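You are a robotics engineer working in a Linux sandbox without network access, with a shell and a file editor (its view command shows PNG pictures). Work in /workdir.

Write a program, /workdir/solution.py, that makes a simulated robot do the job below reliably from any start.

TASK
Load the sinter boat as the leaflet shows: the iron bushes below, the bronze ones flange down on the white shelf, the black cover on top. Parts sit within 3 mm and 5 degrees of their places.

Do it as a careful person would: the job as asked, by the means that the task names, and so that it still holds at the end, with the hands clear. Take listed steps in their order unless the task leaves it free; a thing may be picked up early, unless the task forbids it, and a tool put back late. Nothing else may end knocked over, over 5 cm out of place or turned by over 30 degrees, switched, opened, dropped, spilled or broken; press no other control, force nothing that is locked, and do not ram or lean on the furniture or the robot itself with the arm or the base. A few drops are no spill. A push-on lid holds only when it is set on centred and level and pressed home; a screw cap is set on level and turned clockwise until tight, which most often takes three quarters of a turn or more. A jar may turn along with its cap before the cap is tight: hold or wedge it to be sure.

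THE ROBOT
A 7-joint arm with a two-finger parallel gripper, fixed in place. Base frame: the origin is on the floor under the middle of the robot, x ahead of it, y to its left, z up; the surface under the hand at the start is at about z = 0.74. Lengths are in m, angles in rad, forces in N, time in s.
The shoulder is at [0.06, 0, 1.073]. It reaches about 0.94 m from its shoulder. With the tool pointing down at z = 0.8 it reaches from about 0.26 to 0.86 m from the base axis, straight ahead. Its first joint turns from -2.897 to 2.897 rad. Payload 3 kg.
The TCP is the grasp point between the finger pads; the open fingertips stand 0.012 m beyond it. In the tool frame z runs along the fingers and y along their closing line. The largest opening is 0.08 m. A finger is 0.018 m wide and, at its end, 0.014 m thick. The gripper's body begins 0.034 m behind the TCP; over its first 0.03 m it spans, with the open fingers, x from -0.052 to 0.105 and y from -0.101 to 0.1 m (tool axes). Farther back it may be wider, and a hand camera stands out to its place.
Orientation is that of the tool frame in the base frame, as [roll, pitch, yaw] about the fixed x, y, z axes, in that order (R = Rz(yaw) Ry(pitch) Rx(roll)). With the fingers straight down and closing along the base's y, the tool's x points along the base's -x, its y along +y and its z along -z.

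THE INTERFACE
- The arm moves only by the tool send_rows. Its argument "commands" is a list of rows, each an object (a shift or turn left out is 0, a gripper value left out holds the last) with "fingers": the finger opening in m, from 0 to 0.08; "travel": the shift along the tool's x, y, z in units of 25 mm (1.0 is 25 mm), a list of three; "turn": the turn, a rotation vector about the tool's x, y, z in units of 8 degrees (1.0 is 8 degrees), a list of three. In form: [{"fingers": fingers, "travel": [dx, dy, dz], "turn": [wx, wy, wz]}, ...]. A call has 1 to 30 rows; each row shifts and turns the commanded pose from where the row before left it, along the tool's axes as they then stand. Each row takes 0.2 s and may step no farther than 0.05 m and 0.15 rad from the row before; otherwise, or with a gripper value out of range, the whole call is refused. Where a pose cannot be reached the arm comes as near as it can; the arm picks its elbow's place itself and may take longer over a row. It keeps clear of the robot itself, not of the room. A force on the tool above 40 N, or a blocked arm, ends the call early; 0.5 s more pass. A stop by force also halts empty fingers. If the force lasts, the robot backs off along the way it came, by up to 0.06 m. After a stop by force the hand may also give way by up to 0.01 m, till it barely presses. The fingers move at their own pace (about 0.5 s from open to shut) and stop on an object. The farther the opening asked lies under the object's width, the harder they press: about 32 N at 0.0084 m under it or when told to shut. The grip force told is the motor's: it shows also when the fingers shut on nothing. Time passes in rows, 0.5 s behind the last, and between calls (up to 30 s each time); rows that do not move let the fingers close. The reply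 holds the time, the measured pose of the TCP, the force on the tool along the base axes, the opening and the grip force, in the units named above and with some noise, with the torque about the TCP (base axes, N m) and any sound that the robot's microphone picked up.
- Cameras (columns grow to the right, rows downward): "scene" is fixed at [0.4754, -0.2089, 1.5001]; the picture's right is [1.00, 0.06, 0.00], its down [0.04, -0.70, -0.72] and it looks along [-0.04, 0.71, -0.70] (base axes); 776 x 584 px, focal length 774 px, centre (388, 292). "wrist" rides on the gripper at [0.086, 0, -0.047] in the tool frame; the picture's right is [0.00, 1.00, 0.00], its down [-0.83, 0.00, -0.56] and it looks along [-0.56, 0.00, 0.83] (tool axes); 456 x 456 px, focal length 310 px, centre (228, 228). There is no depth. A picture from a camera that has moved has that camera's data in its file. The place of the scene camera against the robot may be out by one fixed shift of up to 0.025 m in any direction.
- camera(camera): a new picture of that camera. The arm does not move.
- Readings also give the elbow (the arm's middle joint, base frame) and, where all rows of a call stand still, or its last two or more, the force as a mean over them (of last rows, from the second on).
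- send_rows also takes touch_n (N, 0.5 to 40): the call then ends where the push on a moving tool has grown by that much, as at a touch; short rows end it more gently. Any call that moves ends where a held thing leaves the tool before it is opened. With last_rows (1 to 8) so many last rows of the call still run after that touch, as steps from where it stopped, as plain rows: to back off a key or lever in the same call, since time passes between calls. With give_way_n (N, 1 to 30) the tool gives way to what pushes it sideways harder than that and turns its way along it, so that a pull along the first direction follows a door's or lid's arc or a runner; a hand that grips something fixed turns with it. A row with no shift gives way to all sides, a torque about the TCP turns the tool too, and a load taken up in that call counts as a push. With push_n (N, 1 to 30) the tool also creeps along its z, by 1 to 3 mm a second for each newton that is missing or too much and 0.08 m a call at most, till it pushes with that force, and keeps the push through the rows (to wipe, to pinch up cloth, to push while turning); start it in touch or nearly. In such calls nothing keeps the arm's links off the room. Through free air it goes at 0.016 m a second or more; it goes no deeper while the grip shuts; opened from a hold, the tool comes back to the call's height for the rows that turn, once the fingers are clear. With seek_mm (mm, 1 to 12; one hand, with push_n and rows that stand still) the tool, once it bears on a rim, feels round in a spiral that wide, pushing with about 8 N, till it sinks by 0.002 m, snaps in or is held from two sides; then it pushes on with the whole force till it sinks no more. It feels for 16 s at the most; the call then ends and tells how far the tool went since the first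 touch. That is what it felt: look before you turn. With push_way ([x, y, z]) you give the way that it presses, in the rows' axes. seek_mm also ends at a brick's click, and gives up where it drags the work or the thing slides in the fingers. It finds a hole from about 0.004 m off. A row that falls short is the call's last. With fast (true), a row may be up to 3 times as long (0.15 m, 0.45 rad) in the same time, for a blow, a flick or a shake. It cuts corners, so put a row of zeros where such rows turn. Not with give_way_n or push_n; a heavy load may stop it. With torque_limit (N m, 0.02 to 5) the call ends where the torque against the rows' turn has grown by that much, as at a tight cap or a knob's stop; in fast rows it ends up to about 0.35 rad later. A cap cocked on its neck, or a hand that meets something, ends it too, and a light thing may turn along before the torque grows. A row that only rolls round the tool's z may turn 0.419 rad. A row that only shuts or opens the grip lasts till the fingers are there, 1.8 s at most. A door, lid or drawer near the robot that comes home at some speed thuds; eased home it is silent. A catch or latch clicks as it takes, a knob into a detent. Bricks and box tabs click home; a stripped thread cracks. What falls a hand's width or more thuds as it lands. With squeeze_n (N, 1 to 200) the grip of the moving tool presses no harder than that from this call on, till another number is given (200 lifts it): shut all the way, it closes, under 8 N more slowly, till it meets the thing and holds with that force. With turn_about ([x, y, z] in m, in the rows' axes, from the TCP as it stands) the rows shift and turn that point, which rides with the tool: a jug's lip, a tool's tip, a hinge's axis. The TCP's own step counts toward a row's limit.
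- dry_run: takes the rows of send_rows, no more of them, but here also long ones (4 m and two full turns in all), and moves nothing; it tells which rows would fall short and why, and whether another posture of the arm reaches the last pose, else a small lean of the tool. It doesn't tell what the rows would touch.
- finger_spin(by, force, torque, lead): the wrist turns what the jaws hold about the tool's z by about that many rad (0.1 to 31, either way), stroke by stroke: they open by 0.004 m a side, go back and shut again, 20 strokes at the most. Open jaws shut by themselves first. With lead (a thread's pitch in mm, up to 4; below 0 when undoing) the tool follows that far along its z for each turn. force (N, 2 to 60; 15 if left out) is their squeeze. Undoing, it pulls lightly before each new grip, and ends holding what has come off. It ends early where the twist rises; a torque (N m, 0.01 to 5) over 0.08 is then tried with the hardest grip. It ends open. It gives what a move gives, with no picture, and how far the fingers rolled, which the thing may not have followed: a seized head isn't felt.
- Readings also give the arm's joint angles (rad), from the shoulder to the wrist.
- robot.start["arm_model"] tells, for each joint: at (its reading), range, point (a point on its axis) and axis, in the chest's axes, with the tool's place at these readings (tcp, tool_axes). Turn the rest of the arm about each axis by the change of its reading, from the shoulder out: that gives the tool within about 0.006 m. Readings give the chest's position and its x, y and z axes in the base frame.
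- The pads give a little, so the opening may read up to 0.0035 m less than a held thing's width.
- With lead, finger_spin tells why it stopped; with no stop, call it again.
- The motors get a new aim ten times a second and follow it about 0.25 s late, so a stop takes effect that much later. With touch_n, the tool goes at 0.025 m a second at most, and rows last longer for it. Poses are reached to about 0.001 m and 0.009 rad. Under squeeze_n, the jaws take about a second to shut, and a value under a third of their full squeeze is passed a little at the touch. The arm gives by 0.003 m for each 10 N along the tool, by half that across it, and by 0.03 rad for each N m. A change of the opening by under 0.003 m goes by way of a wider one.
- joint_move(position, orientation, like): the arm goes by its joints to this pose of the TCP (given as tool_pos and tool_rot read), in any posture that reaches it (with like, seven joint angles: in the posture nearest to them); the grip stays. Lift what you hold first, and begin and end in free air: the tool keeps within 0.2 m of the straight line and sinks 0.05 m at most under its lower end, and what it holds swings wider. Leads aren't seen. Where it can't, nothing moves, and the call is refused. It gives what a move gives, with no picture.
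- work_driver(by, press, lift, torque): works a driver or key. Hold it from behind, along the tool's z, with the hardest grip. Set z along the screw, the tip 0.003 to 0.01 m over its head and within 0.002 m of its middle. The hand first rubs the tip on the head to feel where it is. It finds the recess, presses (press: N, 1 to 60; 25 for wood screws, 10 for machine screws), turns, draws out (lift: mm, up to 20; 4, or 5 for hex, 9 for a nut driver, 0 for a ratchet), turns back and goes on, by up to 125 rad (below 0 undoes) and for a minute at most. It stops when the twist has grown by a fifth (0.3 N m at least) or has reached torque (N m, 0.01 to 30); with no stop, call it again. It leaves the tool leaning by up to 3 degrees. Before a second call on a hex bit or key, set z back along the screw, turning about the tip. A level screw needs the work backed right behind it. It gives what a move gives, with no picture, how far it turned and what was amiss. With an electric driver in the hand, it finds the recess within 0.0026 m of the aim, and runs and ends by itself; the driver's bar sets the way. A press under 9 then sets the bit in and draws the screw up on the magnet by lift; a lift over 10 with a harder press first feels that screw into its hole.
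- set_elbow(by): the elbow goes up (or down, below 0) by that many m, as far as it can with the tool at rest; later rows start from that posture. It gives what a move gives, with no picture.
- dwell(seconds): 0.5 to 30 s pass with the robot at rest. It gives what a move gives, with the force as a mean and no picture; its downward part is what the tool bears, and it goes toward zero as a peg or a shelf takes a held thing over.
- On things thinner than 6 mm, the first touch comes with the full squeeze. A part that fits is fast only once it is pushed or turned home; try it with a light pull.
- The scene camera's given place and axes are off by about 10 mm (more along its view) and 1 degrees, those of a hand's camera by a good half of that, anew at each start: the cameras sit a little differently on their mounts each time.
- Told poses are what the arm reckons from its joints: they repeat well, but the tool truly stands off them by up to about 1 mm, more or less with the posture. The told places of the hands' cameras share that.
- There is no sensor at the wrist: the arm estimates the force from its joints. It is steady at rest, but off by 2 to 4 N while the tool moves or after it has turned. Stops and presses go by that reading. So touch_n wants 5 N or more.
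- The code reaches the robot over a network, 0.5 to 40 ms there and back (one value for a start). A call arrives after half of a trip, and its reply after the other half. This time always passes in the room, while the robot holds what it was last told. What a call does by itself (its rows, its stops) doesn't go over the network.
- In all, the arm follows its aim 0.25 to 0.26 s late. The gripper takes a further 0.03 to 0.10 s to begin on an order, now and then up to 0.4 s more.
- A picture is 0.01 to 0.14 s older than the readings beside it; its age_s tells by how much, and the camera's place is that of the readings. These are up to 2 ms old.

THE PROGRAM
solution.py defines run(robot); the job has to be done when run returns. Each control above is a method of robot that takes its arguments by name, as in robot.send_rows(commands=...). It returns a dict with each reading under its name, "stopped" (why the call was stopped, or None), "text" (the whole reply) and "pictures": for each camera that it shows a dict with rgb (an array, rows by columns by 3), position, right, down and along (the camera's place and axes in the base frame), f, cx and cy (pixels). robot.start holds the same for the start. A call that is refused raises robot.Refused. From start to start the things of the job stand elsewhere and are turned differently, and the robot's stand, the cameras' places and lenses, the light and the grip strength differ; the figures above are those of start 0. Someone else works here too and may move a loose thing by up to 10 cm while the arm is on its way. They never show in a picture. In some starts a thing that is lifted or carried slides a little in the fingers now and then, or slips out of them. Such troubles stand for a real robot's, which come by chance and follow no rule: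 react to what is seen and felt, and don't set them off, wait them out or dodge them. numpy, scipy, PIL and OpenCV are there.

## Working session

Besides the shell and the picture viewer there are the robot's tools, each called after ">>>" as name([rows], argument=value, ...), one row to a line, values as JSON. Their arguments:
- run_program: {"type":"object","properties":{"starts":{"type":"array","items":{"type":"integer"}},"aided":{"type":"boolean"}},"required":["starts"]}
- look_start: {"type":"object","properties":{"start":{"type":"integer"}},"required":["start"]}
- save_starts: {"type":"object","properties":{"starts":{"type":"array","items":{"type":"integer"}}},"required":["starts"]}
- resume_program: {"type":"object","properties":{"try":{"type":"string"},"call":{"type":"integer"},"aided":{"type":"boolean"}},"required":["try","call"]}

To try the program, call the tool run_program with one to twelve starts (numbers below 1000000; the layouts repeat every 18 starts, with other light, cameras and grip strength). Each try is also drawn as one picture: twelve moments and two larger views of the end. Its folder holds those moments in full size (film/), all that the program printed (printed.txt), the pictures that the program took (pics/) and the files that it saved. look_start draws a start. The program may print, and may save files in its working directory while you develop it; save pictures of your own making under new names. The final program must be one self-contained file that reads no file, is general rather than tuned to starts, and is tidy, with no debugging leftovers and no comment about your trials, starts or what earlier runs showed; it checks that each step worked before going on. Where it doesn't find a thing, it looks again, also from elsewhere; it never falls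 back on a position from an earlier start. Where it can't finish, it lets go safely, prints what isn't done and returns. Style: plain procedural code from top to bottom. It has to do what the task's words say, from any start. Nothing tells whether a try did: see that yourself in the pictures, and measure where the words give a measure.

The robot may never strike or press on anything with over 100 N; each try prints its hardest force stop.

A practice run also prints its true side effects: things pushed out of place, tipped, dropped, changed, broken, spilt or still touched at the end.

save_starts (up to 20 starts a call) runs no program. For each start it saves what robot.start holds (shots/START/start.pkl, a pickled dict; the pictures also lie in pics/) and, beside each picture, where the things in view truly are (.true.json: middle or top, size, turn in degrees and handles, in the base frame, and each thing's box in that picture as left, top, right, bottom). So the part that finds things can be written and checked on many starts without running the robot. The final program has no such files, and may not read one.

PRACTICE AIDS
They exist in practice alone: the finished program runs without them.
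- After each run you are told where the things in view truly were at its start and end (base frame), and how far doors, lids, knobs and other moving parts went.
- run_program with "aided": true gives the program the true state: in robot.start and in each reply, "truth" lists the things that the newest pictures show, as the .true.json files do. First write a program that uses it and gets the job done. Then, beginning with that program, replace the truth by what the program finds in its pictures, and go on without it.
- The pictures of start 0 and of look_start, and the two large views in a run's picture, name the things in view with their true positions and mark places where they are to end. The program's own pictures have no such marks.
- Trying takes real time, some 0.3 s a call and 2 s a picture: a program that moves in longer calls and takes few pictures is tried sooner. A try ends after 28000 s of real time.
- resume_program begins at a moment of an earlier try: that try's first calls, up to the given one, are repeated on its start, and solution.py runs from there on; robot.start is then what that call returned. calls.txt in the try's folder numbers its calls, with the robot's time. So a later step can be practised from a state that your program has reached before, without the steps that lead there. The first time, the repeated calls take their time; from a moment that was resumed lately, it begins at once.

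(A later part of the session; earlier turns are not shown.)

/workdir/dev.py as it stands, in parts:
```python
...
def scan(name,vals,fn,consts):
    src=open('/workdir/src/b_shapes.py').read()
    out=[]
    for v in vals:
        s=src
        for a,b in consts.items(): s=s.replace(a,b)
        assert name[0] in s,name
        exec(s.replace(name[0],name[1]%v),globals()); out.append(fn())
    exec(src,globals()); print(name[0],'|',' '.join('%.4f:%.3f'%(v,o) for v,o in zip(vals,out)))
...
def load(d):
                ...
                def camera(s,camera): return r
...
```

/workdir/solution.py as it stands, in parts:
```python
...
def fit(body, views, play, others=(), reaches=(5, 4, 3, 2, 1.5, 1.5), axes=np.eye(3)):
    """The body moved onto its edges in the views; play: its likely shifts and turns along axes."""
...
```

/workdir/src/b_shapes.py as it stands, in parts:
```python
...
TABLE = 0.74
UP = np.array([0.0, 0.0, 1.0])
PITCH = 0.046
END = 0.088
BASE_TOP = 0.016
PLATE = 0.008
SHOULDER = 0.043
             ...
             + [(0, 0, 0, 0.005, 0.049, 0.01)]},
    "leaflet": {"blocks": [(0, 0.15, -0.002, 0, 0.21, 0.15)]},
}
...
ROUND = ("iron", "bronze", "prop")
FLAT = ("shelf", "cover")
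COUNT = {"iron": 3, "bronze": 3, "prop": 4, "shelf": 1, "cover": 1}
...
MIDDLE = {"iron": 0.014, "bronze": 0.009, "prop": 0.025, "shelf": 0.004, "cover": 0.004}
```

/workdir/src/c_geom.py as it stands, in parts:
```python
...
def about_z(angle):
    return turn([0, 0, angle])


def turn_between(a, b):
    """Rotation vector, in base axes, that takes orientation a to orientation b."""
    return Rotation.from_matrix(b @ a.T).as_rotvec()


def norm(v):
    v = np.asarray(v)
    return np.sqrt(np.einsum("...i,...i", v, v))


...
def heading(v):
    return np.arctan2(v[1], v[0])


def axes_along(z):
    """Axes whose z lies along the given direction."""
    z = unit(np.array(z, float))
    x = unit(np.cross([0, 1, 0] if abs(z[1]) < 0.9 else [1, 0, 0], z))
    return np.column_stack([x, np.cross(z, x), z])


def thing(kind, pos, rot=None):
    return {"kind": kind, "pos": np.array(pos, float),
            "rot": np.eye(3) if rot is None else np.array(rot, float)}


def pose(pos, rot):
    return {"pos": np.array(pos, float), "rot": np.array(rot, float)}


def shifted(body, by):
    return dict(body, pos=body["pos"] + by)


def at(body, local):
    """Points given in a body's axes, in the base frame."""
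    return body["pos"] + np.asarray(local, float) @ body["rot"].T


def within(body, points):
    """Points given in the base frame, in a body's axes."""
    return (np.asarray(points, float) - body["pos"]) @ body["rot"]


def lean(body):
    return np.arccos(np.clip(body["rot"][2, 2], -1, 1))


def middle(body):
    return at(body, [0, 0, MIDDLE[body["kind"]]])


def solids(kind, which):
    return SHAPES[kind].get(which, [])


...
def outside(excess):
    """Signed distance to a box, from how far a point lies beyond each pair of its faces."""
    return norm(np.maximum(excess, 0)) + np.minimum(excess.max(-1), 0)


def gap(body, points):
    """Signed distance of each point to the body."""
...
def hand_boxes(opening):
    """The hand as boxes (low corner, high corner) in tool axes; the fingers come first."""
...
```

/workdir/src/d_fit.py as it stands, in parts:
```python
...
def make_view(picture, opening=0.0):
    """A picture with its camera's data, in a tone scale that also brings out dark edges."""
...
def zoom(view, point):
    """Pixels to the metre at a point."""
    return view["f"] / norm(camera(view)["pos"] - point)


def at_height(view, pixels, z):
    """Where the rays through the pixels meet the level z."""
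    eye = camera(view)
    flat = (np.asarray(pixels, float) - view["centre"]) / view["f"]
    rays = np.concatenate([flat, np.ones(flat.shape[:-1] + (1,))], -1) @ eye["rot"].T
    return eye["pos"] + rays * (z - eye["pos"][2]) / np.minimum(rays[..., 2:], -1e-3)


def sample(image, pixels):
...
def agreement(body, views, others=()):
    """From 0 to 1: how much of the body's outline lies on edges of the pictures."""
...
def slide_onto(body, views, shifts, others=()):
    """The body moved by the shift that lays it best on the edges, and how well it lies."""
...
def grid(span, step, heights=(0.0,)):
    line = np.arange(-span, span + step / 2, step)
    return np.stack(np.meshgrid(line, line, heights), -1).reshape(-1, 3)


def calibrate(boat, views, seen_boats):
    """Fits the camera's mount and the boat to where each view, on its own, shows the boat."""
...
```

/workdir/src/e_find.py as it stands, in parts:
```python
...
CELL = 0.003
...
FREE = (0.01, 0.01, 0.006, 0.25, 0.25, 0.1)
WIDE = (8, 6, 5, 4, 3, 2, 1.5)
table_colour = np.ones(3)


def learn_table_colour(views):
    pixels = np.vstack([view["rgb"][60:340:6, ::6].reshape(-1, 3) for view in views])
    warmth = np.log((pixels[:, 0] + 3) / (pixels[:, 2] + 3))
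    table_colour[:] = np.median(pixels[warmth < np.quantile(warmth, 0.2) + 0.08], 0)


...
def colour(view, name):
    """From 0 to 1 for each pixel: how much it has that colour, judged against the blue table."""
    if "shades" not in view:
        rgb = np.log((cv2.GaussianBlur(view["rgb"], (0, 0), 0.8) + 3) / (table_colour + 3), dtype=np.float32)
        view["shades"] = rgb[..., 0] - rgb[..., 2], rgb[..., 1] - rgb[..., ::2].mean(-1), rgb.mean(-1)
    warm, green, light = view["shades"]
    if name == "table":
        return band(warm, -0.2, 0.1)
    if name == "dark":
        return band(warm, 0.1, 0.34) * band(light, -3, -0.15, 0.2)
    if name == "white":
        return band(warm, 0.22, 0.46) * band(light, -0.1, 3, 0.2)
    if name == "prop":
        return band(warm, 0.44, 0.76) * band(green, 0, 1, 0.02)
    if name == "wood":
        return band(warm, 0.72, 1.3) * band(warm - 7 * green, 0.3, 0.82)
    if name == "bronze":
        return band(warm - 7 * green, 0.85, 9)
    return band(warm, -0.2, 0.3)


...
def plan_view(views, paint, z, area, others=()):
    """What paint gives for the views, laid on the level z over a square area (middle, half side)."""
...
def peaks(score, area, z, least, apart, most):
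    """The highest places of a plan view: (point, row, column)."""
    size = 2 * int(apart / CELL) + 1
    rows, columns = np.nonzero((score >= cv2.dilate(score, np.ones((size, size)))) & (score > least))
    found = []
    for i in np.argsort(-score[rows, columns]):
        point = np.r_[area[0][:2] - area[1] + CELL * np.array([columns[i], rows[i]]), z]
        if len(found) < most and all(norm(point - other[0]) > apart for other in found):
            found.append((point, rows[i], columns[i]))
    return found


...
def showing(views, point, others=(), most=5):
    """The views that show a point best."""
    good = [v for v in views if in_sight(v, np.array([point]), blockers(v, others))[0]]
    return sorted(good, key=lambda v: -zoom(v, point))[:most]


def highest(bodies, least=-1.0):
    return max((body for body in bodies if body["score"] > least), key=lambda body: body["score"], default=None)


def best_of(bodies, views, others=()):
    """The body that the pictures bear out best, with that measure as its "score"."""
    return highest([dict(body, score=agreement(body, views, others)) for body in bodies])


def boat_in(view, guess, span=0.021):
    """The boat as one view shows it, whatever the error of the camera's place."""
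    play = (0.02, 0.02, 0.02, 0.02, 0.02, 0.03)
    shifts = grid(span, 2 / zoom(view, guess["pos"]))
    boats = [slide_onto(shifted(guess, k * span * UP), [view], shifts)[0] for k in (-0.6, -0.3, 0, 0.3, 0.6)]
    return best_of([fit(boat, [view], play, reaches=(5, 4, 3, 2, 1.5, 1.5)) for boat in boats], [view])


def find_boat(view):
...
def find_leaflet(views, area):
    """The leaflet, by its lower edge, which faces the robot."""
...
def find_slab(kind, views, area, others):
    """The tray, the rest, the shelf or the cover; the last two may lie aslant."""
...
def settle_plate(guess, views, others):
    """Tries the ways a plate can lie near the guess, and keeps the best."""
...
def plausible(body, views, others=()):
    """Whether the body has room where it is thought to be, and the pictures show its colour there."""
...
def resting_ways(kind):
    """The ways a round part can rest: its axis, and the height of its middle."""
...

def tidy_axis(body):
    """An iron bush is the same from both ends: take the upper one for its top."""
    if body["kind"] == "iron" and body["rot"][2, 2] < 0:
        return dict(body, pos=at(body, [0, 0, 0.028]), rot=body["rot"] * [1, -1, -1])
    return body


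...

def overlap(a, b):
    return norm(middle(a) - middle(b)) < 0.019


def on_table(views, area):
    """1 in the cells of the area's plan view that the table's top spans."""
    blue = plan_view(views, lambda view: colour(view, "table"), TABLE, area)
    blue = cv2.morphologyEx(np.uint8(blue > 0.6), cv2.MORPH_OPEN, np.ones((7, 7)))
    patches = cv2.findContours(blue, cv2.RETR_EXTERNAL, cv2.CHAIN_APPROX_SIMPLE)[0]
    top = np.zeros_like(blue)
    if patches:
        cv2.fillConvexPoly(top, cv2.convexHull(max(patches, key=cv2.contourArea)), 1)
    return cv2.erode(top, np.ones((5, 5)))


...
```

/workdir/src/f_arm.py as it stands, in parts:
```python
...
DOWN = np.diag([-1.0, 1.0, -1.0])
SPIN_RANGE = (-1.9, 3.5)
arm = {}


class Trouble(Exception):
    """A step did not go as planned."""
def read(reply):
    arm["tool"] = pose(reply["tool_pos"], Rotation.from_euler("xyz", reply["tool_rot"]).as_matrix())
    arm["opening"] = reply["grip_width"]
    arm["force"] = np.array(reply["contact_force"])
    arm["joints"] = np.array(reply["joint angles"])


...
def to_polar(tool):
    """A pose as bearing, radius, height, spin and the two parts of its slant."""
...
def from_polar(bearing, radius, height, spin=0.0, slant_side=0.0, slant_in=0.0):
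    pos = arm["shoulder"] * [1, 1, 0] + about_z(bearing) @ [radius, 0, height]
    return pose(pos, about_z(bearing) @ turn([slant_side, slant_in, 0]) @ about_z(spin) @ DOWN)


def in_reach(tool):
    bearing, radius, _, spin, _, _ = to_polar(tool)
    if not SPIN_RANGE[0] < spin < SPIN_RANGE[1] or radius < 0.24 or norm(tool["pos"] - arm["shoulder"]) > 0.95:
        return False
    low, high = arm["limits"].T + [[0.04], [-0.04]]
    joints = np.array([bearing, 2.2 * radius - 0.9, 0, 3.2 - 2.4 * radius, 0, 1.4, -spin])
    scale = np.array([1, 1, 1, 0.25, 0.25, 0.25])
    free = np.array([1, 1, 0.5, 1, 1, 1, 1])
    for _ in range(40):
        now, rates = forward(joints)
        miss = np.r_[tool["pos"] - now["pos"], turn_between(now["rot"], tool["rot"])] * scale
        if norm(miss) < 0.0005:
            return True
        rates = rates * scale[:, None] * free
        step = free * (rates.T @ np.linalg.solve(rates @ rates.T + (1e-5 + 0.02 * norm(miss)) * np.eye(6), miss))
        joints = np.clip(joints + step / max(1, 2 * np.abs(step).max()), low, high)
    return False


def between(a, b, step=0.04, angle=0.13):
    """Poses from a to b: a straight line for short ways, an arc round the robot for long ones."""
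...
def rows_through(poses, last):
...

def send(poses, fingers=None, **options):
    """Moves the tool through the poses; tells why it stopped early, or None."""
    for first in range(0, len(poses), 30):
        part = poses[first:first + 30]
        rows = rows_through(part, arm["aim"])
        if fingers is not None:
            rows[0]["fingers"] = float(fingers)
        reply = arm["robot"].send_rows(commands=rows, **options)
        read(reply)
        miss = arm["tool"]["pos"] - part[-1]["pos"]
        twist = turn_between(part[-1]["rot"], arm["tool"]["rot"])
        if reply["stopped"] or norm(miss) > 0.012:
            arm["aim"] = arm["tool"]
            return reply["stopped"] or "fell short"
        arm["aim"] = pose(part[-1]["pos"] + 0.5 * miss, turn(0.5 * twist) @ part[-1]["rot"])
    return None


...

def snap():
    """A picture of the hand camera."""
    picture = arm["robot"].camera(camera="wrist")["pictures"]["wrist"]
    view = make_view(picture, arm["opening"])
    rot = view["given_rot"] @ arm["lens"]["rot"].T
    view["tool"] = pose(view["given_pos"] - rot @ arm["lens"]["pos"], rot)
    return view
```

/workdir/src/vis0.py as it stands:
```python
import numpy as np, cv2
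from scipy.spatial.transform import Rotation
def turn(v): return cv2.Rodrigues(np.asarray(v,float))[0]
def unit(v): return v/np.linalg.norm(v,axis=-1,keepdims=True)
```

```bash
cd /workdir && rm -f src/vis0.py && cat > src/g_plan.py <<'E'
# ---------------------------------------------------------------- planning

world = {"fixed": [], "loose": [], "loaded": []}
table = {}
SIGNS = np.array([(x, y, z) for x in (-1, 1) for y in (-1, 1) for z in (-1, 1)])
# A gap to a flat support may be smaller than others; the leaflet is given a wide berth.
TRUST = {"table": 4, "tray": 4, "fixture": 2, "boat": 2, "rest": 2, "leaflet": 0.4}
GRIP_HEIGHTS = {"iron": (0.020, 0.024), "bronze": (0.0185, 0.021), "prop": (0.033, 0.039)}
EASY_SPIN = np.pi / 2


def things(*but):
    return [body for group in world.values() for body in group if not any(body is b for b in but)]


@functools.lru_cache(maxsize=None)
def rims(kind):
    """Points along a shape's edges and round its rods, in its own axes."""
    points, t = [], np.arange(16) * np.pi / 8
    for x, y, z0, z1, radius in solids(kind, "rods"):
        for z in np.linspace(z0, z1, int((z1 - z0) / 0.009) + 2):
            points.append(np.column_stack([x + radius * np.cos(t), y + radius * np.sin(t), z + 0 * t]))
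    for x, y, z0, z1, hx, hy in solids(kind, "blocks"):
        corners = [(x - hx, y - hy), (x + hx, y - hy), (x + hx, y + hy), (x - hx, y + hy)]
        for a, b in zip(corners, corners[1:] + corners[:1]):
            for z in (z0, z1) if kind in FLAT else (z1,):
                points.append(np.linspace(a + (z,), b + (z,), int(norm(np.subtract(a, b)) / 0.006) + 2))
    return np.concatenate(points)


@functools.lru_cache(maxsize=64)
def hand_shape(opening):
    """Middles, half sizes and corners of the hand's boxes, with a margin round its body."""
    boxes = hand_boxes(opening)
    middles, halves = boxes.mean(1), (boxes[:, 1] - boxes[:, 0]) / 2
    halves[6:] += 0.002
    return middles, halves, (middles[:, None] + halves[:, None] * SIGNS).reshape(-1, 3)


def room(tool, opening, bodies):
    """The hand's least gap to the table and the bodies, each weighed by its trust."""
    middles, halves, corners = hand_shape(opening)
    corners = at(tool, corners)
    lowest = corners[:, 2].min()
    least = TRUST["table"] * (lowest - TABLE)
    for body in bodies:
        points = at(body, rims(body["kind"]))
        if least > 0 and points[:, 2].max() > lowest - 0.04 and norm(body["pos"] - tool["pos"]) < 0.55:
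            apart = outside(np.abs(within(tool, points)[:, None] - middles) - halves).min()
            least = min(least, TRUST.get(body["kind"], 1) * min(apart, gap(body, corners).min()))
    return least


def room_for(load, bodies):
    """The least gap between a thing and the table or the bodies."""
    points = at(load, rims(load["kind"]))
    gaps = [min(gap(body, points).min(), gap(load, at(body, rims(body["kind"]))).min())
            for body in bodies if norm(body["pos"] - load["pos"]) < 0.5]
    return min(gaps + [points[:, 2].min() - TABLE])


def crowding(space):
    return max(0.0, 1 - space / 0.008) ** 2 * 1.5


def carried(tool, grip):
    """Where a thing is, given its pose in the tool's axes."""
    return thing(grip["kind"], at(tool, grip["pos"]), tool["rot"] @ grip["rot"])


def grip_on(tool, part):
    return thing(part["kind"], within(tool, part["pos"]), tool["rot"].T @ part["rot"])


def tool_for(grip, place):
    rot = place["rot"] @ grip["rot"].T
    return pose(place["pos"] - rot @ grip["pos"], rot)


def bite(grip):
    """Where the pads meet a part: its width there, its offset between them, the length in touch."""
    if grip["kind"] in ROUND:
        marks = [(0, 0, z, radius) for _, _, z0, z1, radius in solids(grip["kind"], "rods")
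                 for z in np.arange(z0, z1, 0.001)]
    else:
        marks = [(x, y, z, 0) for x in np.arange(-0.036, 0.037, 0.004)
                 for y in (-0.027, 0.027) for z in np.arange(0, 0.009, 0.002)]
    marks = np.array(marks)
    x, y, z = at(grip, marks[:, :3]).T
    on_pads = (np.abs(x) < 0.008) & (z > -0.009) & (z < 0.011)
    if not on_pads.any():
        return 0.0, 0.0, 0.0
    sides = np.array([y + marks[:, 3], marks[:, 3] - y])[:, on_pads]
    left, right = sides.max(1)
    touching = (sides > sides.max(1, keepdims=True) - 0.0012).sum(1).min()
    return left + right, (left - right) / 2, 0.001 * touching * (left + right > 0.015)


def round_grasps(part):
    """Ways to take a bush or prop across its axis: cost, tool, and the part as it is then held."""
    ends = [part] + ([upended(part)] if part["kind"] == "iron" and lean(part) > 1 else [])
    for body in ends:
        axis = body["rot"][:, 2]
        across = np.cross(UP, axis if lean(body) > 0.1 else body["pos"] - arm["shoulder"])
        across = unit(across - axis * (across @ axis))
        for angle in np.radians(np.arange(0, 360, 15)):
            y = turn(axis * angle) @ across
            held = thing(body["kind"], body["pos"], np.column_stack([np.cross(y, axis), y, axis]))
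            for tilt in np.radians(np.arange(-136, 137, 8)):
                rot = held["rot"] @ DOWN @ turn([0, tilt, 0])
                if rot[2, 2] > -0.6 or abs(rot[2, 1]) > 0.45:
                    continue
                for k, height in enumerate(GRIP_HEIGHTS[body["kind"]]):
                    for short in (0, 0.005, 0.009, 0.012):
                        cost = 2 * abs(tilt) + 1 + rot[2, 2] + abs(rot[2, 1]) + 0.15 * k + 60 * short
                        yield cost, pose(at(held, [0, 0, height]) - short * rot[:, 2], rot), held


def plate_grasps(part):
    """Ways to take a plate across its width; those askew to it only serve to move it elsewhere."""
    for half_turn in (0, np.pi):
        held = dict(part, rot=part["rot"] @ about_z(half_turn))
        for tilt in np.radians([0, -8, 8, -16, 16, 24]):
            for skew in np.radians([0, -6, 6, -12, 12, -18, 18, -24, 24]):
                rot = held["rot"] @ turn([skew, 0, 0]) @ DOWN @ turn([0, tilt, 0])
                for x in (0, -0.012, 0.012):
                    for y in (0, -0.008, 0.008):
                        for z in (0.006, 0.011):
                            cost = 2 * abs(tilt) + 4 * abs(skew) + 30 * abs(x) + 30 * abs(y) + 40 * z
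                            yield cost, pose(at(held, [x, y, z]), rot), held


def plan_place(grip, place, opening):
    """The cost and the tool's pose for setting the held part at its place; None if there is no way."""
    options = []
    for angle in np.radians(np.arange(0, 360, 15 if grip["kind"] in ROUND else 180)):
        tool = tool_for(grip, dict(place, rot=about_z(angle) @ place["rot"]))
        options.append((0.5 * abs(np.sin(angle)) + 0.05 * abs(to_polar(tool)[3] - EASY_SPIN), tool))
    best = None
    for cost, tool in sorted(options, key=lambda option: option[0]):
        if best and cost >= best[0]:
            break
        space = room(tool, opening, things())
        if space > 0.003 and (not best or cost + crowding(space) < best[0]) and in_reach(tool):
            best = (cost + crowding(space), tool)
    return best


def plan_grasp(part, place):
    """The best way to take the part, and whether it can go straight to its place; or None."""
    others, best, placings = things(part), None, {}
    options = round_grasps(part) if part["kind"] in ROUND else plate_grasps(part)
    for cost, tool, held in sorted(options, key=lambda option: option[0]):
        if best and cost >= best["cost"]:
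            break
        spare = spare_reach(tool)
        if spare < 0.003:
            continue
        width, offset, _ = bite(grip_on(tool, held))
        for slack in (0.015, 0.008):
            opening = round(min(0.08, width + 2 * abs(offset) + slack), 3)
            lift = max(0, TABLE + 0.0013 - at(tool, hand_shape(opening)[2])[:, 2].min())
            trial = shifted(tool, lift * UP)
            grip = grip_on(trial, held)
            width, offset, touching = bite(grip)
            total = (cost + 40 * (0.015 - slack) + 60 * max(0, 0.012 - touching) + 30 * max(0, 0.02 - spare)
                     + 0.05 * abs(to_polar(trial)[3] - EASY_SPIN))
            if touching < 0.004 or lift > 0.014 or best and total >= best["cost"]:
                continue
            space = room(trial, opening, others)
            if space < 0.002 or room(trial, opening, [held]) < 0.002:
                continue
            grip["pos"][1] -= offset
            key = tuple(np.round(np.r_[grip["pos"] * 500, grip["rot"][2] * 30]))
            if key not in placings:
                square = abs(grip["rot"][1, 2]) < 0.05
                placings[key] = square and plan_place(grip, place, round(width + 0.008, 3))
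            tilt = np.arctan2(grip["rot"][0, 2], -grip["rot"][2, 2])
            detour = 3 + 5 * max(0, tilt - 0.85, -0.6 - tilt)
            total += crowding(space) + (placings[key][0] if placings[key] else detour)
            if (not best or total < best["cost"]) and in_reach(trial):
                best = {"cost": total, "tool": trial, "opening": opening, "width": width, "grip": grip,
                        "direct": bool(placings[key])}
    return best


def plan_set_down(grip, opening):
    """The tool's pose for standing the held part on a free spot of the table, as upright as can be."""
    rows, columns = np.nonzero(table["free"][::6, ::6] > 0.045)
    spots = table["corner"] + 6 * CELL * np.column_stack([columns, rows, 0 * rows])
    radius = norm((spots - arm["shoulder"])[:, :2])
    spots = spots[(radius > 0.36) & (radius < 0.7)]
    space = np.min([gap(body, spots + 0.01 * UP) for body in things()], 0)
    space = np.minimum(space, sample(table["free"], (spots - table["corner"])[:, :2] / CELL))
    spots = spots[np.argsort(0.1 * norm(spots - arm["tool"]["pos"]) - np.minimum(space, 0.11))][:150:3]
    tilts = sorted(np.radians(np.arange(-48, 53, 2)),
                   key=lambda tilt: lean({"rot": DOWN @ turn([0, tilt, 0]) @ grip["rot"]}))
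    for tilt in tilts:
        for spot in spots:
            for spin in (0, EASY_SPIN, np.pi, -EASY_SPIN):
                rot = about_z(heading(spot - arm["shoulder"]) + spin) @ DOWN @ turn([0, tilt, 0])
                tool = pose(spot - rot @ grip["pos"], rot)
                foot = at(carried(tool, grip), rims(grip["kind"]))
                tips = at(tool, hand_shape(opening)[2][:48])
                tool = shifted(tool, (TABLE - min(foot[:, 2].min(), tips[:, 2].min() - 0.001)) * UP)
                if (sample(table["free"], (foot - table["corner"])[:, :2] / CELL).min() > 0.025
                        and room(tool, opening, things()) > 0.0035
                        and room_for(shifted(carried(tool, grip), 0.02 * UP), things()) > 0.015 and in_reach(tool)):
                    return tool
    raise Trouble("no free spot on the table")


def viewpoint(point, distance, spin, unlike=()):
    """A free pose, near the given spin, from which the camera sees the point otherwise than those views."""
    bearing, options = heading(point - arm["shoulder"]), []
    for turned in spin + np.pi / 8 * np.arange(-12, 13):
        for tilt in (0.2, 0.0, 0.45):
            for farther in (1, 1.25, 1.6):
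                rot = about_z(bearing + turned) @ DOWN @ turn([0, tilt, 0])
                ray = rot @ arm["lens"]["rot"] @ unit(np.array([0, -0.2, 1]))
                alike = sum(ray @ unit(point - camera(view)["pos"]) > 0.93 for view in unlike)
                cost = 0.3 * abs(turned - spin) + 0.8 * abs(tilt - 0.2) + farther + 2 * alike
                options.append((cost, pose(point - farther * distance * ray - rot @ arm["lens"]["pos"], rot)))
    for _, tool in sorted(options, key=lambda option: option[0]):
        if spare_reach(tool) > 0.01 and room(tool, 0.08, things()) > 0.015 and in_reach(tool):
            return tool
    raise Trouble("no place to look from")


def go(goal, fingers=None):
    """Takes the tool up, across and down to the goal, no higher than it needs to pass clear."""
    start, opening = arm["aim"], round(max(arm["opening"], fingers or 0), 3)

    def clear(tool):
        return (room(tool, opening, things()) > 0.012
                and (not arm["held"] or room_for(carried(tool, arm["held"]), things()) > 0.012))

    for rise in (0, 0.02, 0.04, 0.06, 0.09, 0.13, 0.18, 0.25):
        for radius in (1.0, 0.6, 0.45):
            height = max(start["pos"][2], goal["pos"][2]) + rise
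            ends = [shifted(tool, (height - tool["pos"][2]) * UP) for tool in (start, goal)]
            inner = [from_polar(p[0], min(p[1], radius), *p[2:]) for p in map(to_polar, ends)]
            across = [ends[0]]
            for stop in inner + ends[1:]:
                across += between(across[-1], stop)
            if all(map(clear, across)) and all(map(in_reach, across[::2])):
                up = between(start, ends[0], 0.03)
                move(up + across + between(ends[1], goal, 0.03), fingers, len(up))
                return
    raise Trouble("no clear way for the hand")
E
python3 - <<'E'
s=open('/workdir/src/f_arm.py').read()
s=s.replace('''def in_reach(tool):
    bearing, radius, _, spin, _, _ = to_polar(tool)
    if not SPIN_RANGE[0] < spin < SPIN_RANGE[1] or radius < 0.24 or norm(tool["pos"] - arm["shoulder"]) > 0.95:
''','''def spare_reach(tool):
    """How much farther the wrist could go from the shoulder."""
    to_wrist = tool["pos"] - WRIST[0] * tool["rot"][:, 2] - arm["shoulder"]
    along = to_wrist @ tool["rot"][:, 2]
    return STRETCH - np.hypot(np.sqrt(to_wrist @ to_wrist - along ** 2) - WRIST[1], along)


def in_reach(tool):
    bearing, radius, _, spin, _, _ = to_polar(tool)
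    if not SPIN_RANGE[0] < spin < SPIN_RANGE[1] or radius < 0.24 or spare_reach(tool) < 0:
''')
s=s.replace('''arm = {}
''','''WRIST = (0.2067, 0.088)  # the wrist's middle lies so far behind the TCP, and so far off the tool's axis
STRETCH = 0.719  # and at most so far from the shoulder
arm = {}
''')
a=s.index('def send('); b=s.index('def snap')
s=s[:a]+'''def send(poses, fingers=None, from_row=0, **options):
    """Moves the tool through the poses; tells why it stopped early, or None."""
    for first in range(0, len(poses), 30):
        part = poses[first:first + 30]
        rows = rows_through(part, arm["aim"])
        if fingers is not None and 0 <= from_row - first < 30:
            rows[from_row - first]["fingers"] = float(fingers)
        reply = arm["robot"].send_rows(commands=rows, **options)
        read(reply)
        miss = arm["tool"]["pos"] - part[-1]["pos"]
        twist = turn_between(part[-1]["rot"], arm["tool"]["rot"])
        if reply["stopped"] or norm(miss) > 0.012:
            arm["aim"] = arm["tool"]
            return reply["stopped"] or "fell short"
        arm["aim"] = pose(part[-1]["pos"] + 0.5 * miss, turn(0.5 * twist) @ part[-1]["rot"])
    return None


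def move(poses, fingers=None, from_row=0):
    why = send(poses + poses[-1:], fingers, from_row)
    if why:
        raise Trouble("a move stopped: %s" % why)


def straight(goal, step=0.03):
    """Moves the tool in a line, making up for what it is off its aim by."""
    arm["aim"] = arm["tool"]
    move(between(arm["tool"], goal, step))


def feel(goal, force=7.0):
    """Moves the tool slowly in a line until it is there or touches; tells how far it fell short."""
    arm["aim"] = arm["tool"]
    send(between(arm["tool"], goal, 0.004), touch_n=force)
    return norm(goal["pos"] - arm["tool"]["pos"])


def set_fingers(opening):
    send([arm["aim"]] * 2, opening)


'''+s[b:]
open('/workdir/src/f_arm.py','w').write(s)
s=open('/workdir/src/b_shapes.py').read()
s=s.replace('(0, 0.15, -0.002, 0, 0.21, 0.15)','(0, 0.15, -0.06, 0, 0.21, 0.15)')
open('/workdir/src/b_shapes.py','w').write(s)
s=open('/workdir/src/e_find.py').read()
a=s.index('def tidy_axis'); b=s.index('def overlap')
s=s[:a]+'''def upended(bush):
    """An iron bush, which is the same from both ends, with the other end for its foot."""
    return dict(bush, pos=at(bush, [0, 0, 0.028]), rot=bush["rot"] * [1, -1, -1])


def settle_round(kind, point, views, others, level):
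    """Tries the ways a round part can rest on that level near the point, and keeps the best."""
    span = 0.02 if kind == "prop" else 0.012
    step = max(0.0012, 1.6 / max(zoom(view, point) for view in views))
    guesses = []
    for axis, height in resting_ways(kind):
        body = thing(kind, np.r_[point[:2], level + height] - MIDDLE[kind] * axis, axes_along(axis))
        guesses.append(slide_onto(body, views, grid(span, step, (0, 0.005)), others))
    guesses = guesses[:1] + sorted(guesses[1:], key=lambda guess: -guess[1])[:3]
    upright = best_of([fit(guesses[0][0], views, UPRIGHT, others, NEAR)], views, others)
    other = best_of([fit(body, views, FREE, others, (3,) + NEAR) for body, _ in guesses], views, others)
    if upright["score"] > other["score"] - 0.025:
        return upright
    return upended(other) if kind == "iron" and other["rot"][2, 2] < 0 else other


'''+s[b:]
s=s.replace('''WIDE = (8''','''UPRIGHT = (0.01, 0.01, 0.005, 0.001, 0.001, 0.001)
SLIDING = (0.003, 0.003, 0.00002, 0.0002, 0.0002, 0.02)
NEAR = (3, 2, 2, 1.5, 1.5)
WIDE = (8''')
a=s.index('def on_table')
s=s[:a]+'''def bare_table(views, area):
    """1 in the cells of the area's plan view that show the table's top."""
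    blue = plan_view(views, lambda view: colour(view, "table"), TABLE, area)
    return cv2.morphologyEx(np.uint8(blue > 0.6), cv2.MORPH_OPEN, np.ones((7, 7)))


def table_outline(bare, corner):
    """The corners of the table's top."""
    patches = cv2.findContours(bare, cv2.RETR_EXTERNAL, cv2.CHAIN_APPROX_SIMPLE)[0]
    hull = cv2.convexHull(max(patches, key=cv2.contourArea))
    return np.float32(corner[:2] + CELL * hull.reshape(-1, 2))


def find_round(kind, views, area, others, level=TABLE):
    """All bushes or props of one kind on that level of the area that are not among the others."""
    paint = busy_spots if kind == "iron" else lambda view: colour(view, kind)
    plan = plan_view(views, paint, level + 0.016, area, [b for b in others if b["kind"] == "leaflet"])
    plan = cv2.GaussianBlur(plan, (0, 0), 1 if kind == "iron" else 2)
    found = []
    for point, _, _ in peaks(plan, area, level + 0.016, 0.2 if kind == "iron" else 0.3, 0.015, 80):
        near = showing(views, point + 0.012 * UP, others, 4)
        taken = any(gap(other, point) < 0.004 for other in list(others) + found)
        inside = cv2.pointPolygonTest(table["outline"], (float(point[0]), float(point[1])), True) > 0.008
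        if taken or not near or not inside or norm(point[:2]) > 1.02:
            continue
        body = settle_round(kind, point, near, others, level)
        if body["score"] > 0.3 and plausible(body, near, others):
            found.append(body)
    found.sort(key=lambda body: -body["score"])
    known = [b for b in others if b["kind"] in ROUND]
    return [b for i, b in enumerate(found) if not any(overlap(b, a) for a in found[:i] + known)]
'''
s=s.replace('table_colour = np.ones(3)\n','table = {}\n').replace('table_colour[:] =','table["colour"] =').replace('(table_colour + 3)','(table["colour"] + 3)')
s=s.replace('''    found = []
    for roll, pitch, height in ways:
        body = thing(guess["kind"], place + height * UP, level @ turn([roll, pitch, 0]))
''','''    found = []
    for body in [guess] + [thing(guess["kind"], place + height * UP, level @ turn([roll, pitch, 0]))
                           for roll, pitch, height in ways]:
''')
open('/workdir/src/e_find.py','w').write(s)
s=open('/workdir/src/g_plan.py').read().replace('table = {}\n','')
open('/workdir/src/g_plan.py','w').write(s)
exec(open('/workdir/dev.py').read())
L,V,T,_=load('/workdir/runs/007_start7')
P=arm['points']; print(norm(P[3]-P[1]),norm(P[4]-P[3]),norm(P[3]-P[1])+norm(P[4]-P[3]), within(arm['home'],P[5]))
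for t in (0,10,20,30,47):
    r=0.7
    while in_reach(from_polar(0,r,0.76,np.pi,0,-np.radians(t))): r+=0.001
    print(t,r,spare_reach(from_polar(0,r,0.76,np.pi,0,-np.radians(t))))
E
```

```text
0.32657945434457447 0.39268085005510517 0.7192603043996797 [ 0.0841 -0.0257 -0.2068]
0 0.8 -0.0008766838841219871
10 0.8310000000000001 -0.00032130255015572207
20 0.8570000000000001 -0.0001659367970000547
30 0.8770000000000001 -0.0007693964478432402
47 0.7 0.1760713947801248
```

```bash
cd /workdir && cat > src/h_look.py <<'E'
# ---------------------------------------------------------------- keeping track of things

ghosts = []


def look_at(point, distance=0.2, spin=None, unlike=(), fingers=None):
    go(viewpoint(point, distance, to_polar(arm["tool"])[3] if spin is None else spin, unlike), fingers)
    return snap()


def sweep(bearing, shift=0.0):
    """Pictures of the table to both sides of a bearing, from a near and a far arc."""
    stops = [from_polar(bearing + a + shift, 0.42, 1.02, 0, 0, 0.2) for a in np.linspace(0.75, -0.75, 6)]
    stops += [from_polar(bearing + a - shift, 0.66, 1.0, 0, 0, 0.12) for a in np.linspace(-0.66, 0.66, 7)]
    views = []
    for stop in stops:
        if room(stop, 0.08, things()) > 0.015:
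            go(stop, 0.08)
            views.append(snap())
    return views


def floor_under(point, others):
    """The height of the flat top, of the table or a thing, that lies under a point."""
    tops = [TABLE]
    for body in others:
        x, y, _ = within(body, point)
        tops += [at(body, [x, y, z1])[2] for bx, by, _, z1, hx, hy in solids(body["kind"], "blocks")
                 if abs(x - bx) < hx and abs(y - by) < hy and lean(body) < 0.1]
    return max(top for top in tops if top < point[2] or top == TABLE)


def measure(part, views):
    """The thing as the views show it near where it was; None if it is not there."""
    others, kind = things(part), part["kind"]
    if kind in ROUND:
        body = settle_round(kind, middle(part), views, others, floor_under(middle(part), others))
    elif kind in FLAT:
        body = settle_plate(part, views, others)
    else:
        body = best_of([fit(part, views, LEVEL, others, WIDE)], views, others)
    there = body["score"] > 0.35 and agreement(body, views[-1:], others) > 0.3
    return body if there and (kind not in MIDDLE or plausible(body, views, others)) else None


def count(kind):
    return sum(body["kind"] == kind for body in things())


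def recount(views, area):
    """Forgets the loose things that the views show to be gone, and finds those that are missing."""
    for body in list(world["loose"]):
        near = showing(views, middle(body) + 0.03 * UP if body["kind"] in ROUND else body["pos"] + 0.04 * UP,
                       things(body), 3)
        if len(near) > 1 and np.abs(body["pos"] - area[0])[:2].max() < area[1]:
            found = measure(body, near[::-1])
            if found:
                body.update(found)
            else:
                forget(body)
    levels = sorted({TABLE} | {at(b, [0, 0, solids(b["kind"], "blocks")[0][3]])[2]
                               for b in [world["fixed"][0]] + world["loaded"]
                               if b["kind"] not in ROUND and arm["started"]})
    for kind, number in COUNT.items():
        for level in levels if kind in ROUND else levels[:1]:
            if count(kind) < number and kind in ROUND:
                where = area if level == TABLE else (world["fixed"][0]["pos"], 0.12)
                found = find_round(kind, views, where, things(), level)
                found = [b for b in found if not any(overlap(b, ghost) for ghost in ghosts)]
                world["loose"] += found[:number - count(kind)]
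            elif count(kind) < number:
                world["loose"] += filter(None, [find_slab(kind, views, area, things())])


def forget(body):
    for group in world.values():
        group[:] = [other for other in group if other is not body]


def search(point):
    """Looks round a point from three sides and brings what is known of that place up to date."""
    views = []
    for _ in range(3):
        views.append(look_at(np.r_[point[:2], TABLE + 0.02], 0.3, unlike=views, fingers=0.08))
    recount(views, (point, 0.2))


def find_the_work():
    """Finds the boat, fits the hand camera's mount on it, and finds all else that is on the table."""
    scene = make_view(arm["robot"].start["pictures"]["scene"])
    guess = find_boat(scene)
    centre = guess["pos"] if guess else at_height(scene, scene["centre"], TABLE)
    for shift in (0, 0.15, -0.15):
        views = sweep(heading(centre - arm["shoulder"]), shift)
        boat = highest(filter(None, map(find_boat, showing(views, centre, most=2) if guess else views)))
        if boat:
            break
        guess = None
    else:
        raise Trouble("the boat was not found")
    boat = thing("boat", np.r_[boat["pos"][:2], TABLE + 0.004], about_z(heading(boat["rot"][:, 0])))
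    if heading(boat["rot"].T @ (boat["pos"] - arm["shoulder"])) < 0:
        boat["rot"] = boat["rot"] @ about_z(np.pi)
    area = (boat["pos"], 0.62)
    learn_table_colour(views)
    world["fixed"] = list(filter(None, [boat, find_leaflet(views, area)]))

    close = []
    for spin, tilt, distance in ((-1.4, 0.25, 0.24), (0, -0.05, 0.22), (0, 0.45, 0.22),
                                 (1.57, 0, 0.2), (1.57, 0.45, 0.22), (3.0, 0.15, 0.22)):
        rot = about_z(heading(boat["rot"][:, 1]) + spin) @ DOWN @ turn([0, tilt, 0])
        eye = at(boat, [0, 0, 0.025]) - distance * rot @ arm["lens"]["rot"][:, 2]
        tool = pose(eye - rot @ arm["lens"]["pos"], rot)
        if in_reach(tool) and room(tool, 0.08, things()) > 0.015:
            go(tool)
            close.append(snap())
    for span in (0.021, 0.005):
        boat, misfit = calibrate(boat, close, [boat_in(view, boat, span) for view in close])
    if misfit > 1.5:
        raise Trouble("the pictures of the boat do not agree")
    boat = thing("boat", np.r_[boat["pos"][:2], TABLE + 0.004], about_z(heading(boat["rot"][:, 0])))
    world["fixed"] = list(filter(None, [boat, thing("fixture", boat["pos"] - 0.004 * UP, boat["rot"]),
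                                        find_leaflet(views, area)]))
    bare = bare_table(views, area)
    table["corner"] = np.r_[area[0][:2] - area[1], TABLE]
    table["outline"] = table_outline(bare, table["corner"])
    table["free"] = CELL * cv2.distanceTransform(bare, cv2.DIST_L2, 3)
    recount(views + close, area)
E
cat > src/i_job.py <<'E'
# ---------------------------------------------------------------- the job

SHELF_TOP = BASE_TOP + SHOULDER + PLATE
# kind, place along the boat, height of its foot over the boat's, and length of the peg that it goes over
STEPS = ([("iron", x, BASE_TOP, 0.016) for x in (0, -PITCH, PITCH)]
         + [("prop", x, BASE_TOP, 0.010) for x in (-END, END)]
         + [("shelf", 0, BASE_TOP + SHOULDER, 0.017)]
         + [("bronze", x, SHELF_TOP, 0.012) for x in (0, -PITCH, PITCH)]
         + [("prop", x, SHELF_TOP, 0.009) for x in (-END, END)]
         + [("cover", 0, SHELF_TOP + SHOULDER, 0.017)])
HOVER = 0.055


def place_of(step):
    boat = world["fixed"][0]
    return thing(step[0], at(boat, [step[1], 0, step[2]]), boat["rot"])


def props_under(place):
    """The loaded props whose spigots a plate or an upper prop goes over."""
    return [b for b in world["loaded"] if b["kind"] == "prop" and 0.03 < (place["pos"] - b["pos"])[2] < 0.06
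            and (place["kind"] in FLAT or norm((place["pos"] - b["pos"])[:2]) < 0.02)]


def refit(body, view):
    """A thing that stands level at a known height, moved sideways to where the view shows it."""
    others = things(body)
    near = slide_onto(body, [view], grid(0.003, 0.0005), others)[0]
    return best_of([fit(near, [view], SLIDING, others, NEAR)], [view], others)


def sight_peg(step, view):
    """The place of a bush or prop, from its peg as this view shows it."""
    place = place_of(step)
    spigot = props_under(place)
    bearer = spigot[0] if spigot else next(b for b in things() if b["kind"] == ("shelf" if step[0] == "bronze" else "boat"))
    seen = refit(bearer, view)
    if seen["score"] < 0.3:
        raise Trouble("the peg is not to be seen")
    x = 0 if spigot else within(bearer, place["pos"])[0]
    peg = at(seen, [np.sign(x) * abs(step[1]), 0, 0])
    return dict(place, pos=np.r_[peg[:2], place["pos"][2]])


def sight_spigots(step):
    """The place of a plate, from the two spigots, each seen from above with the hand turned as for placing."""
    place = place_of(step)
    rot = place["rot"] @ about_z(np.pi) @ DOWN
    rot = min((about_z(a) @ rot for a in (np.pi / 2 * k for k in (1, 3))) if False else
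              (about_z(a) @ place["rot"] @ DOWN for a in (0, np.pi)),
              key=lambda rot: abs(to_polar(pose(place["pos"], rot))[3] - EASY_SPIN))
    ends = []
    for prop in sorted(props_under(place), key=lambda prop: prop["pos"] @ rot[:, 0]):
        go(pose(prop["pos"] + (SHOULDER + 0.07) * UP - 0.05 * rot[:, 0], rot), 0.08)
        seen = refit(prop, snap())
        if seen["score"] < 0.3:
            raise Trouble("a spigot is not to be seen")
        ends.append(seen["pos"])
    return thing(step[0], np.r_[np.mean(ends, 0)[:2], place["pos"][2]], about_z(heading(ends[1] - ends[0])))


def choose(kind, place):
    """The loose part of that kind that is easiest to take; looks for it anew if none is known."""
    for shift in (0.12, -0.12, None):
        parts = [b for b in world["loose"] if b["kind"] == kind]
        if parts or shift is None:
            break
        boat = world["fixed"][0]
        recount(sweep(heading(boat["pos"] - arm["shoulder"]), shift), (boat["pos"], 0.62))
    if not parts:
        raise Trouble("no %s was found" % kind)
    plans = [plan_grasp(part, place) for part in parts]
    costs = [(plan["cost"] if plan else 99) - part["score"] for part, plan in zip(parts, plans)]
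    return parts[np.argmin(costs)], plans[np.argmin(costs)]


def remeasure(part, views):
    found = measure(part, views)
    if not found:
        forget(part)
        raise Trouble("the %s is not where it was" % part["kind"])
    part.update(found)


def approach(part, plan, place):
    """Measures the part closely and brings the hand over it; tells how to take it."""
    arm["site"] = part["pos"]
    spin = to_polar(plan["tool"])[3] if plan else np.pi
    views = [look_at(middle(part), 0.2 if part["kind"] in ROUND else 0.25, spin, fingers=0.08)]
    if part["kind"] in ROUND and lean(part) > 0.03:
        views.append(look_at(middle(part), 0.18, spin, views))
    remeasure(part, views)
    for _ in range(3):
        plan = plan_grasp(part, place)
        if not plan:
            raise Trouble("no way to take the %s" % part["kind"])
        over = shifted(plan["tool"], HOVER * UP)
        if len(views) > 1 and norm(over["pos"] - arm["tool"]["pos"]) < 0.004 and norm(
                turn_between(over["rot"], arm["tool"]["rot"])) < 0.04:
            return plan
        go(over, plan["opening"])
        views.append(snap())
        remeasure(part, views)
        level = floor_under(middle(part), things(part))
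        if lean(part) < 0.02 and abs(part["pos"][2] - level) < 0.003:
            part.update(refit(thing(part["kind"], np.r_[part["pos"][:2], level], about_z(heading(part["rot"][:, 0]))) | {"self": part}, views[-1]))
    raise Trouble("the hand does not come to rest over the %s" % part["kind"])
E
```

```text
(no output)
```

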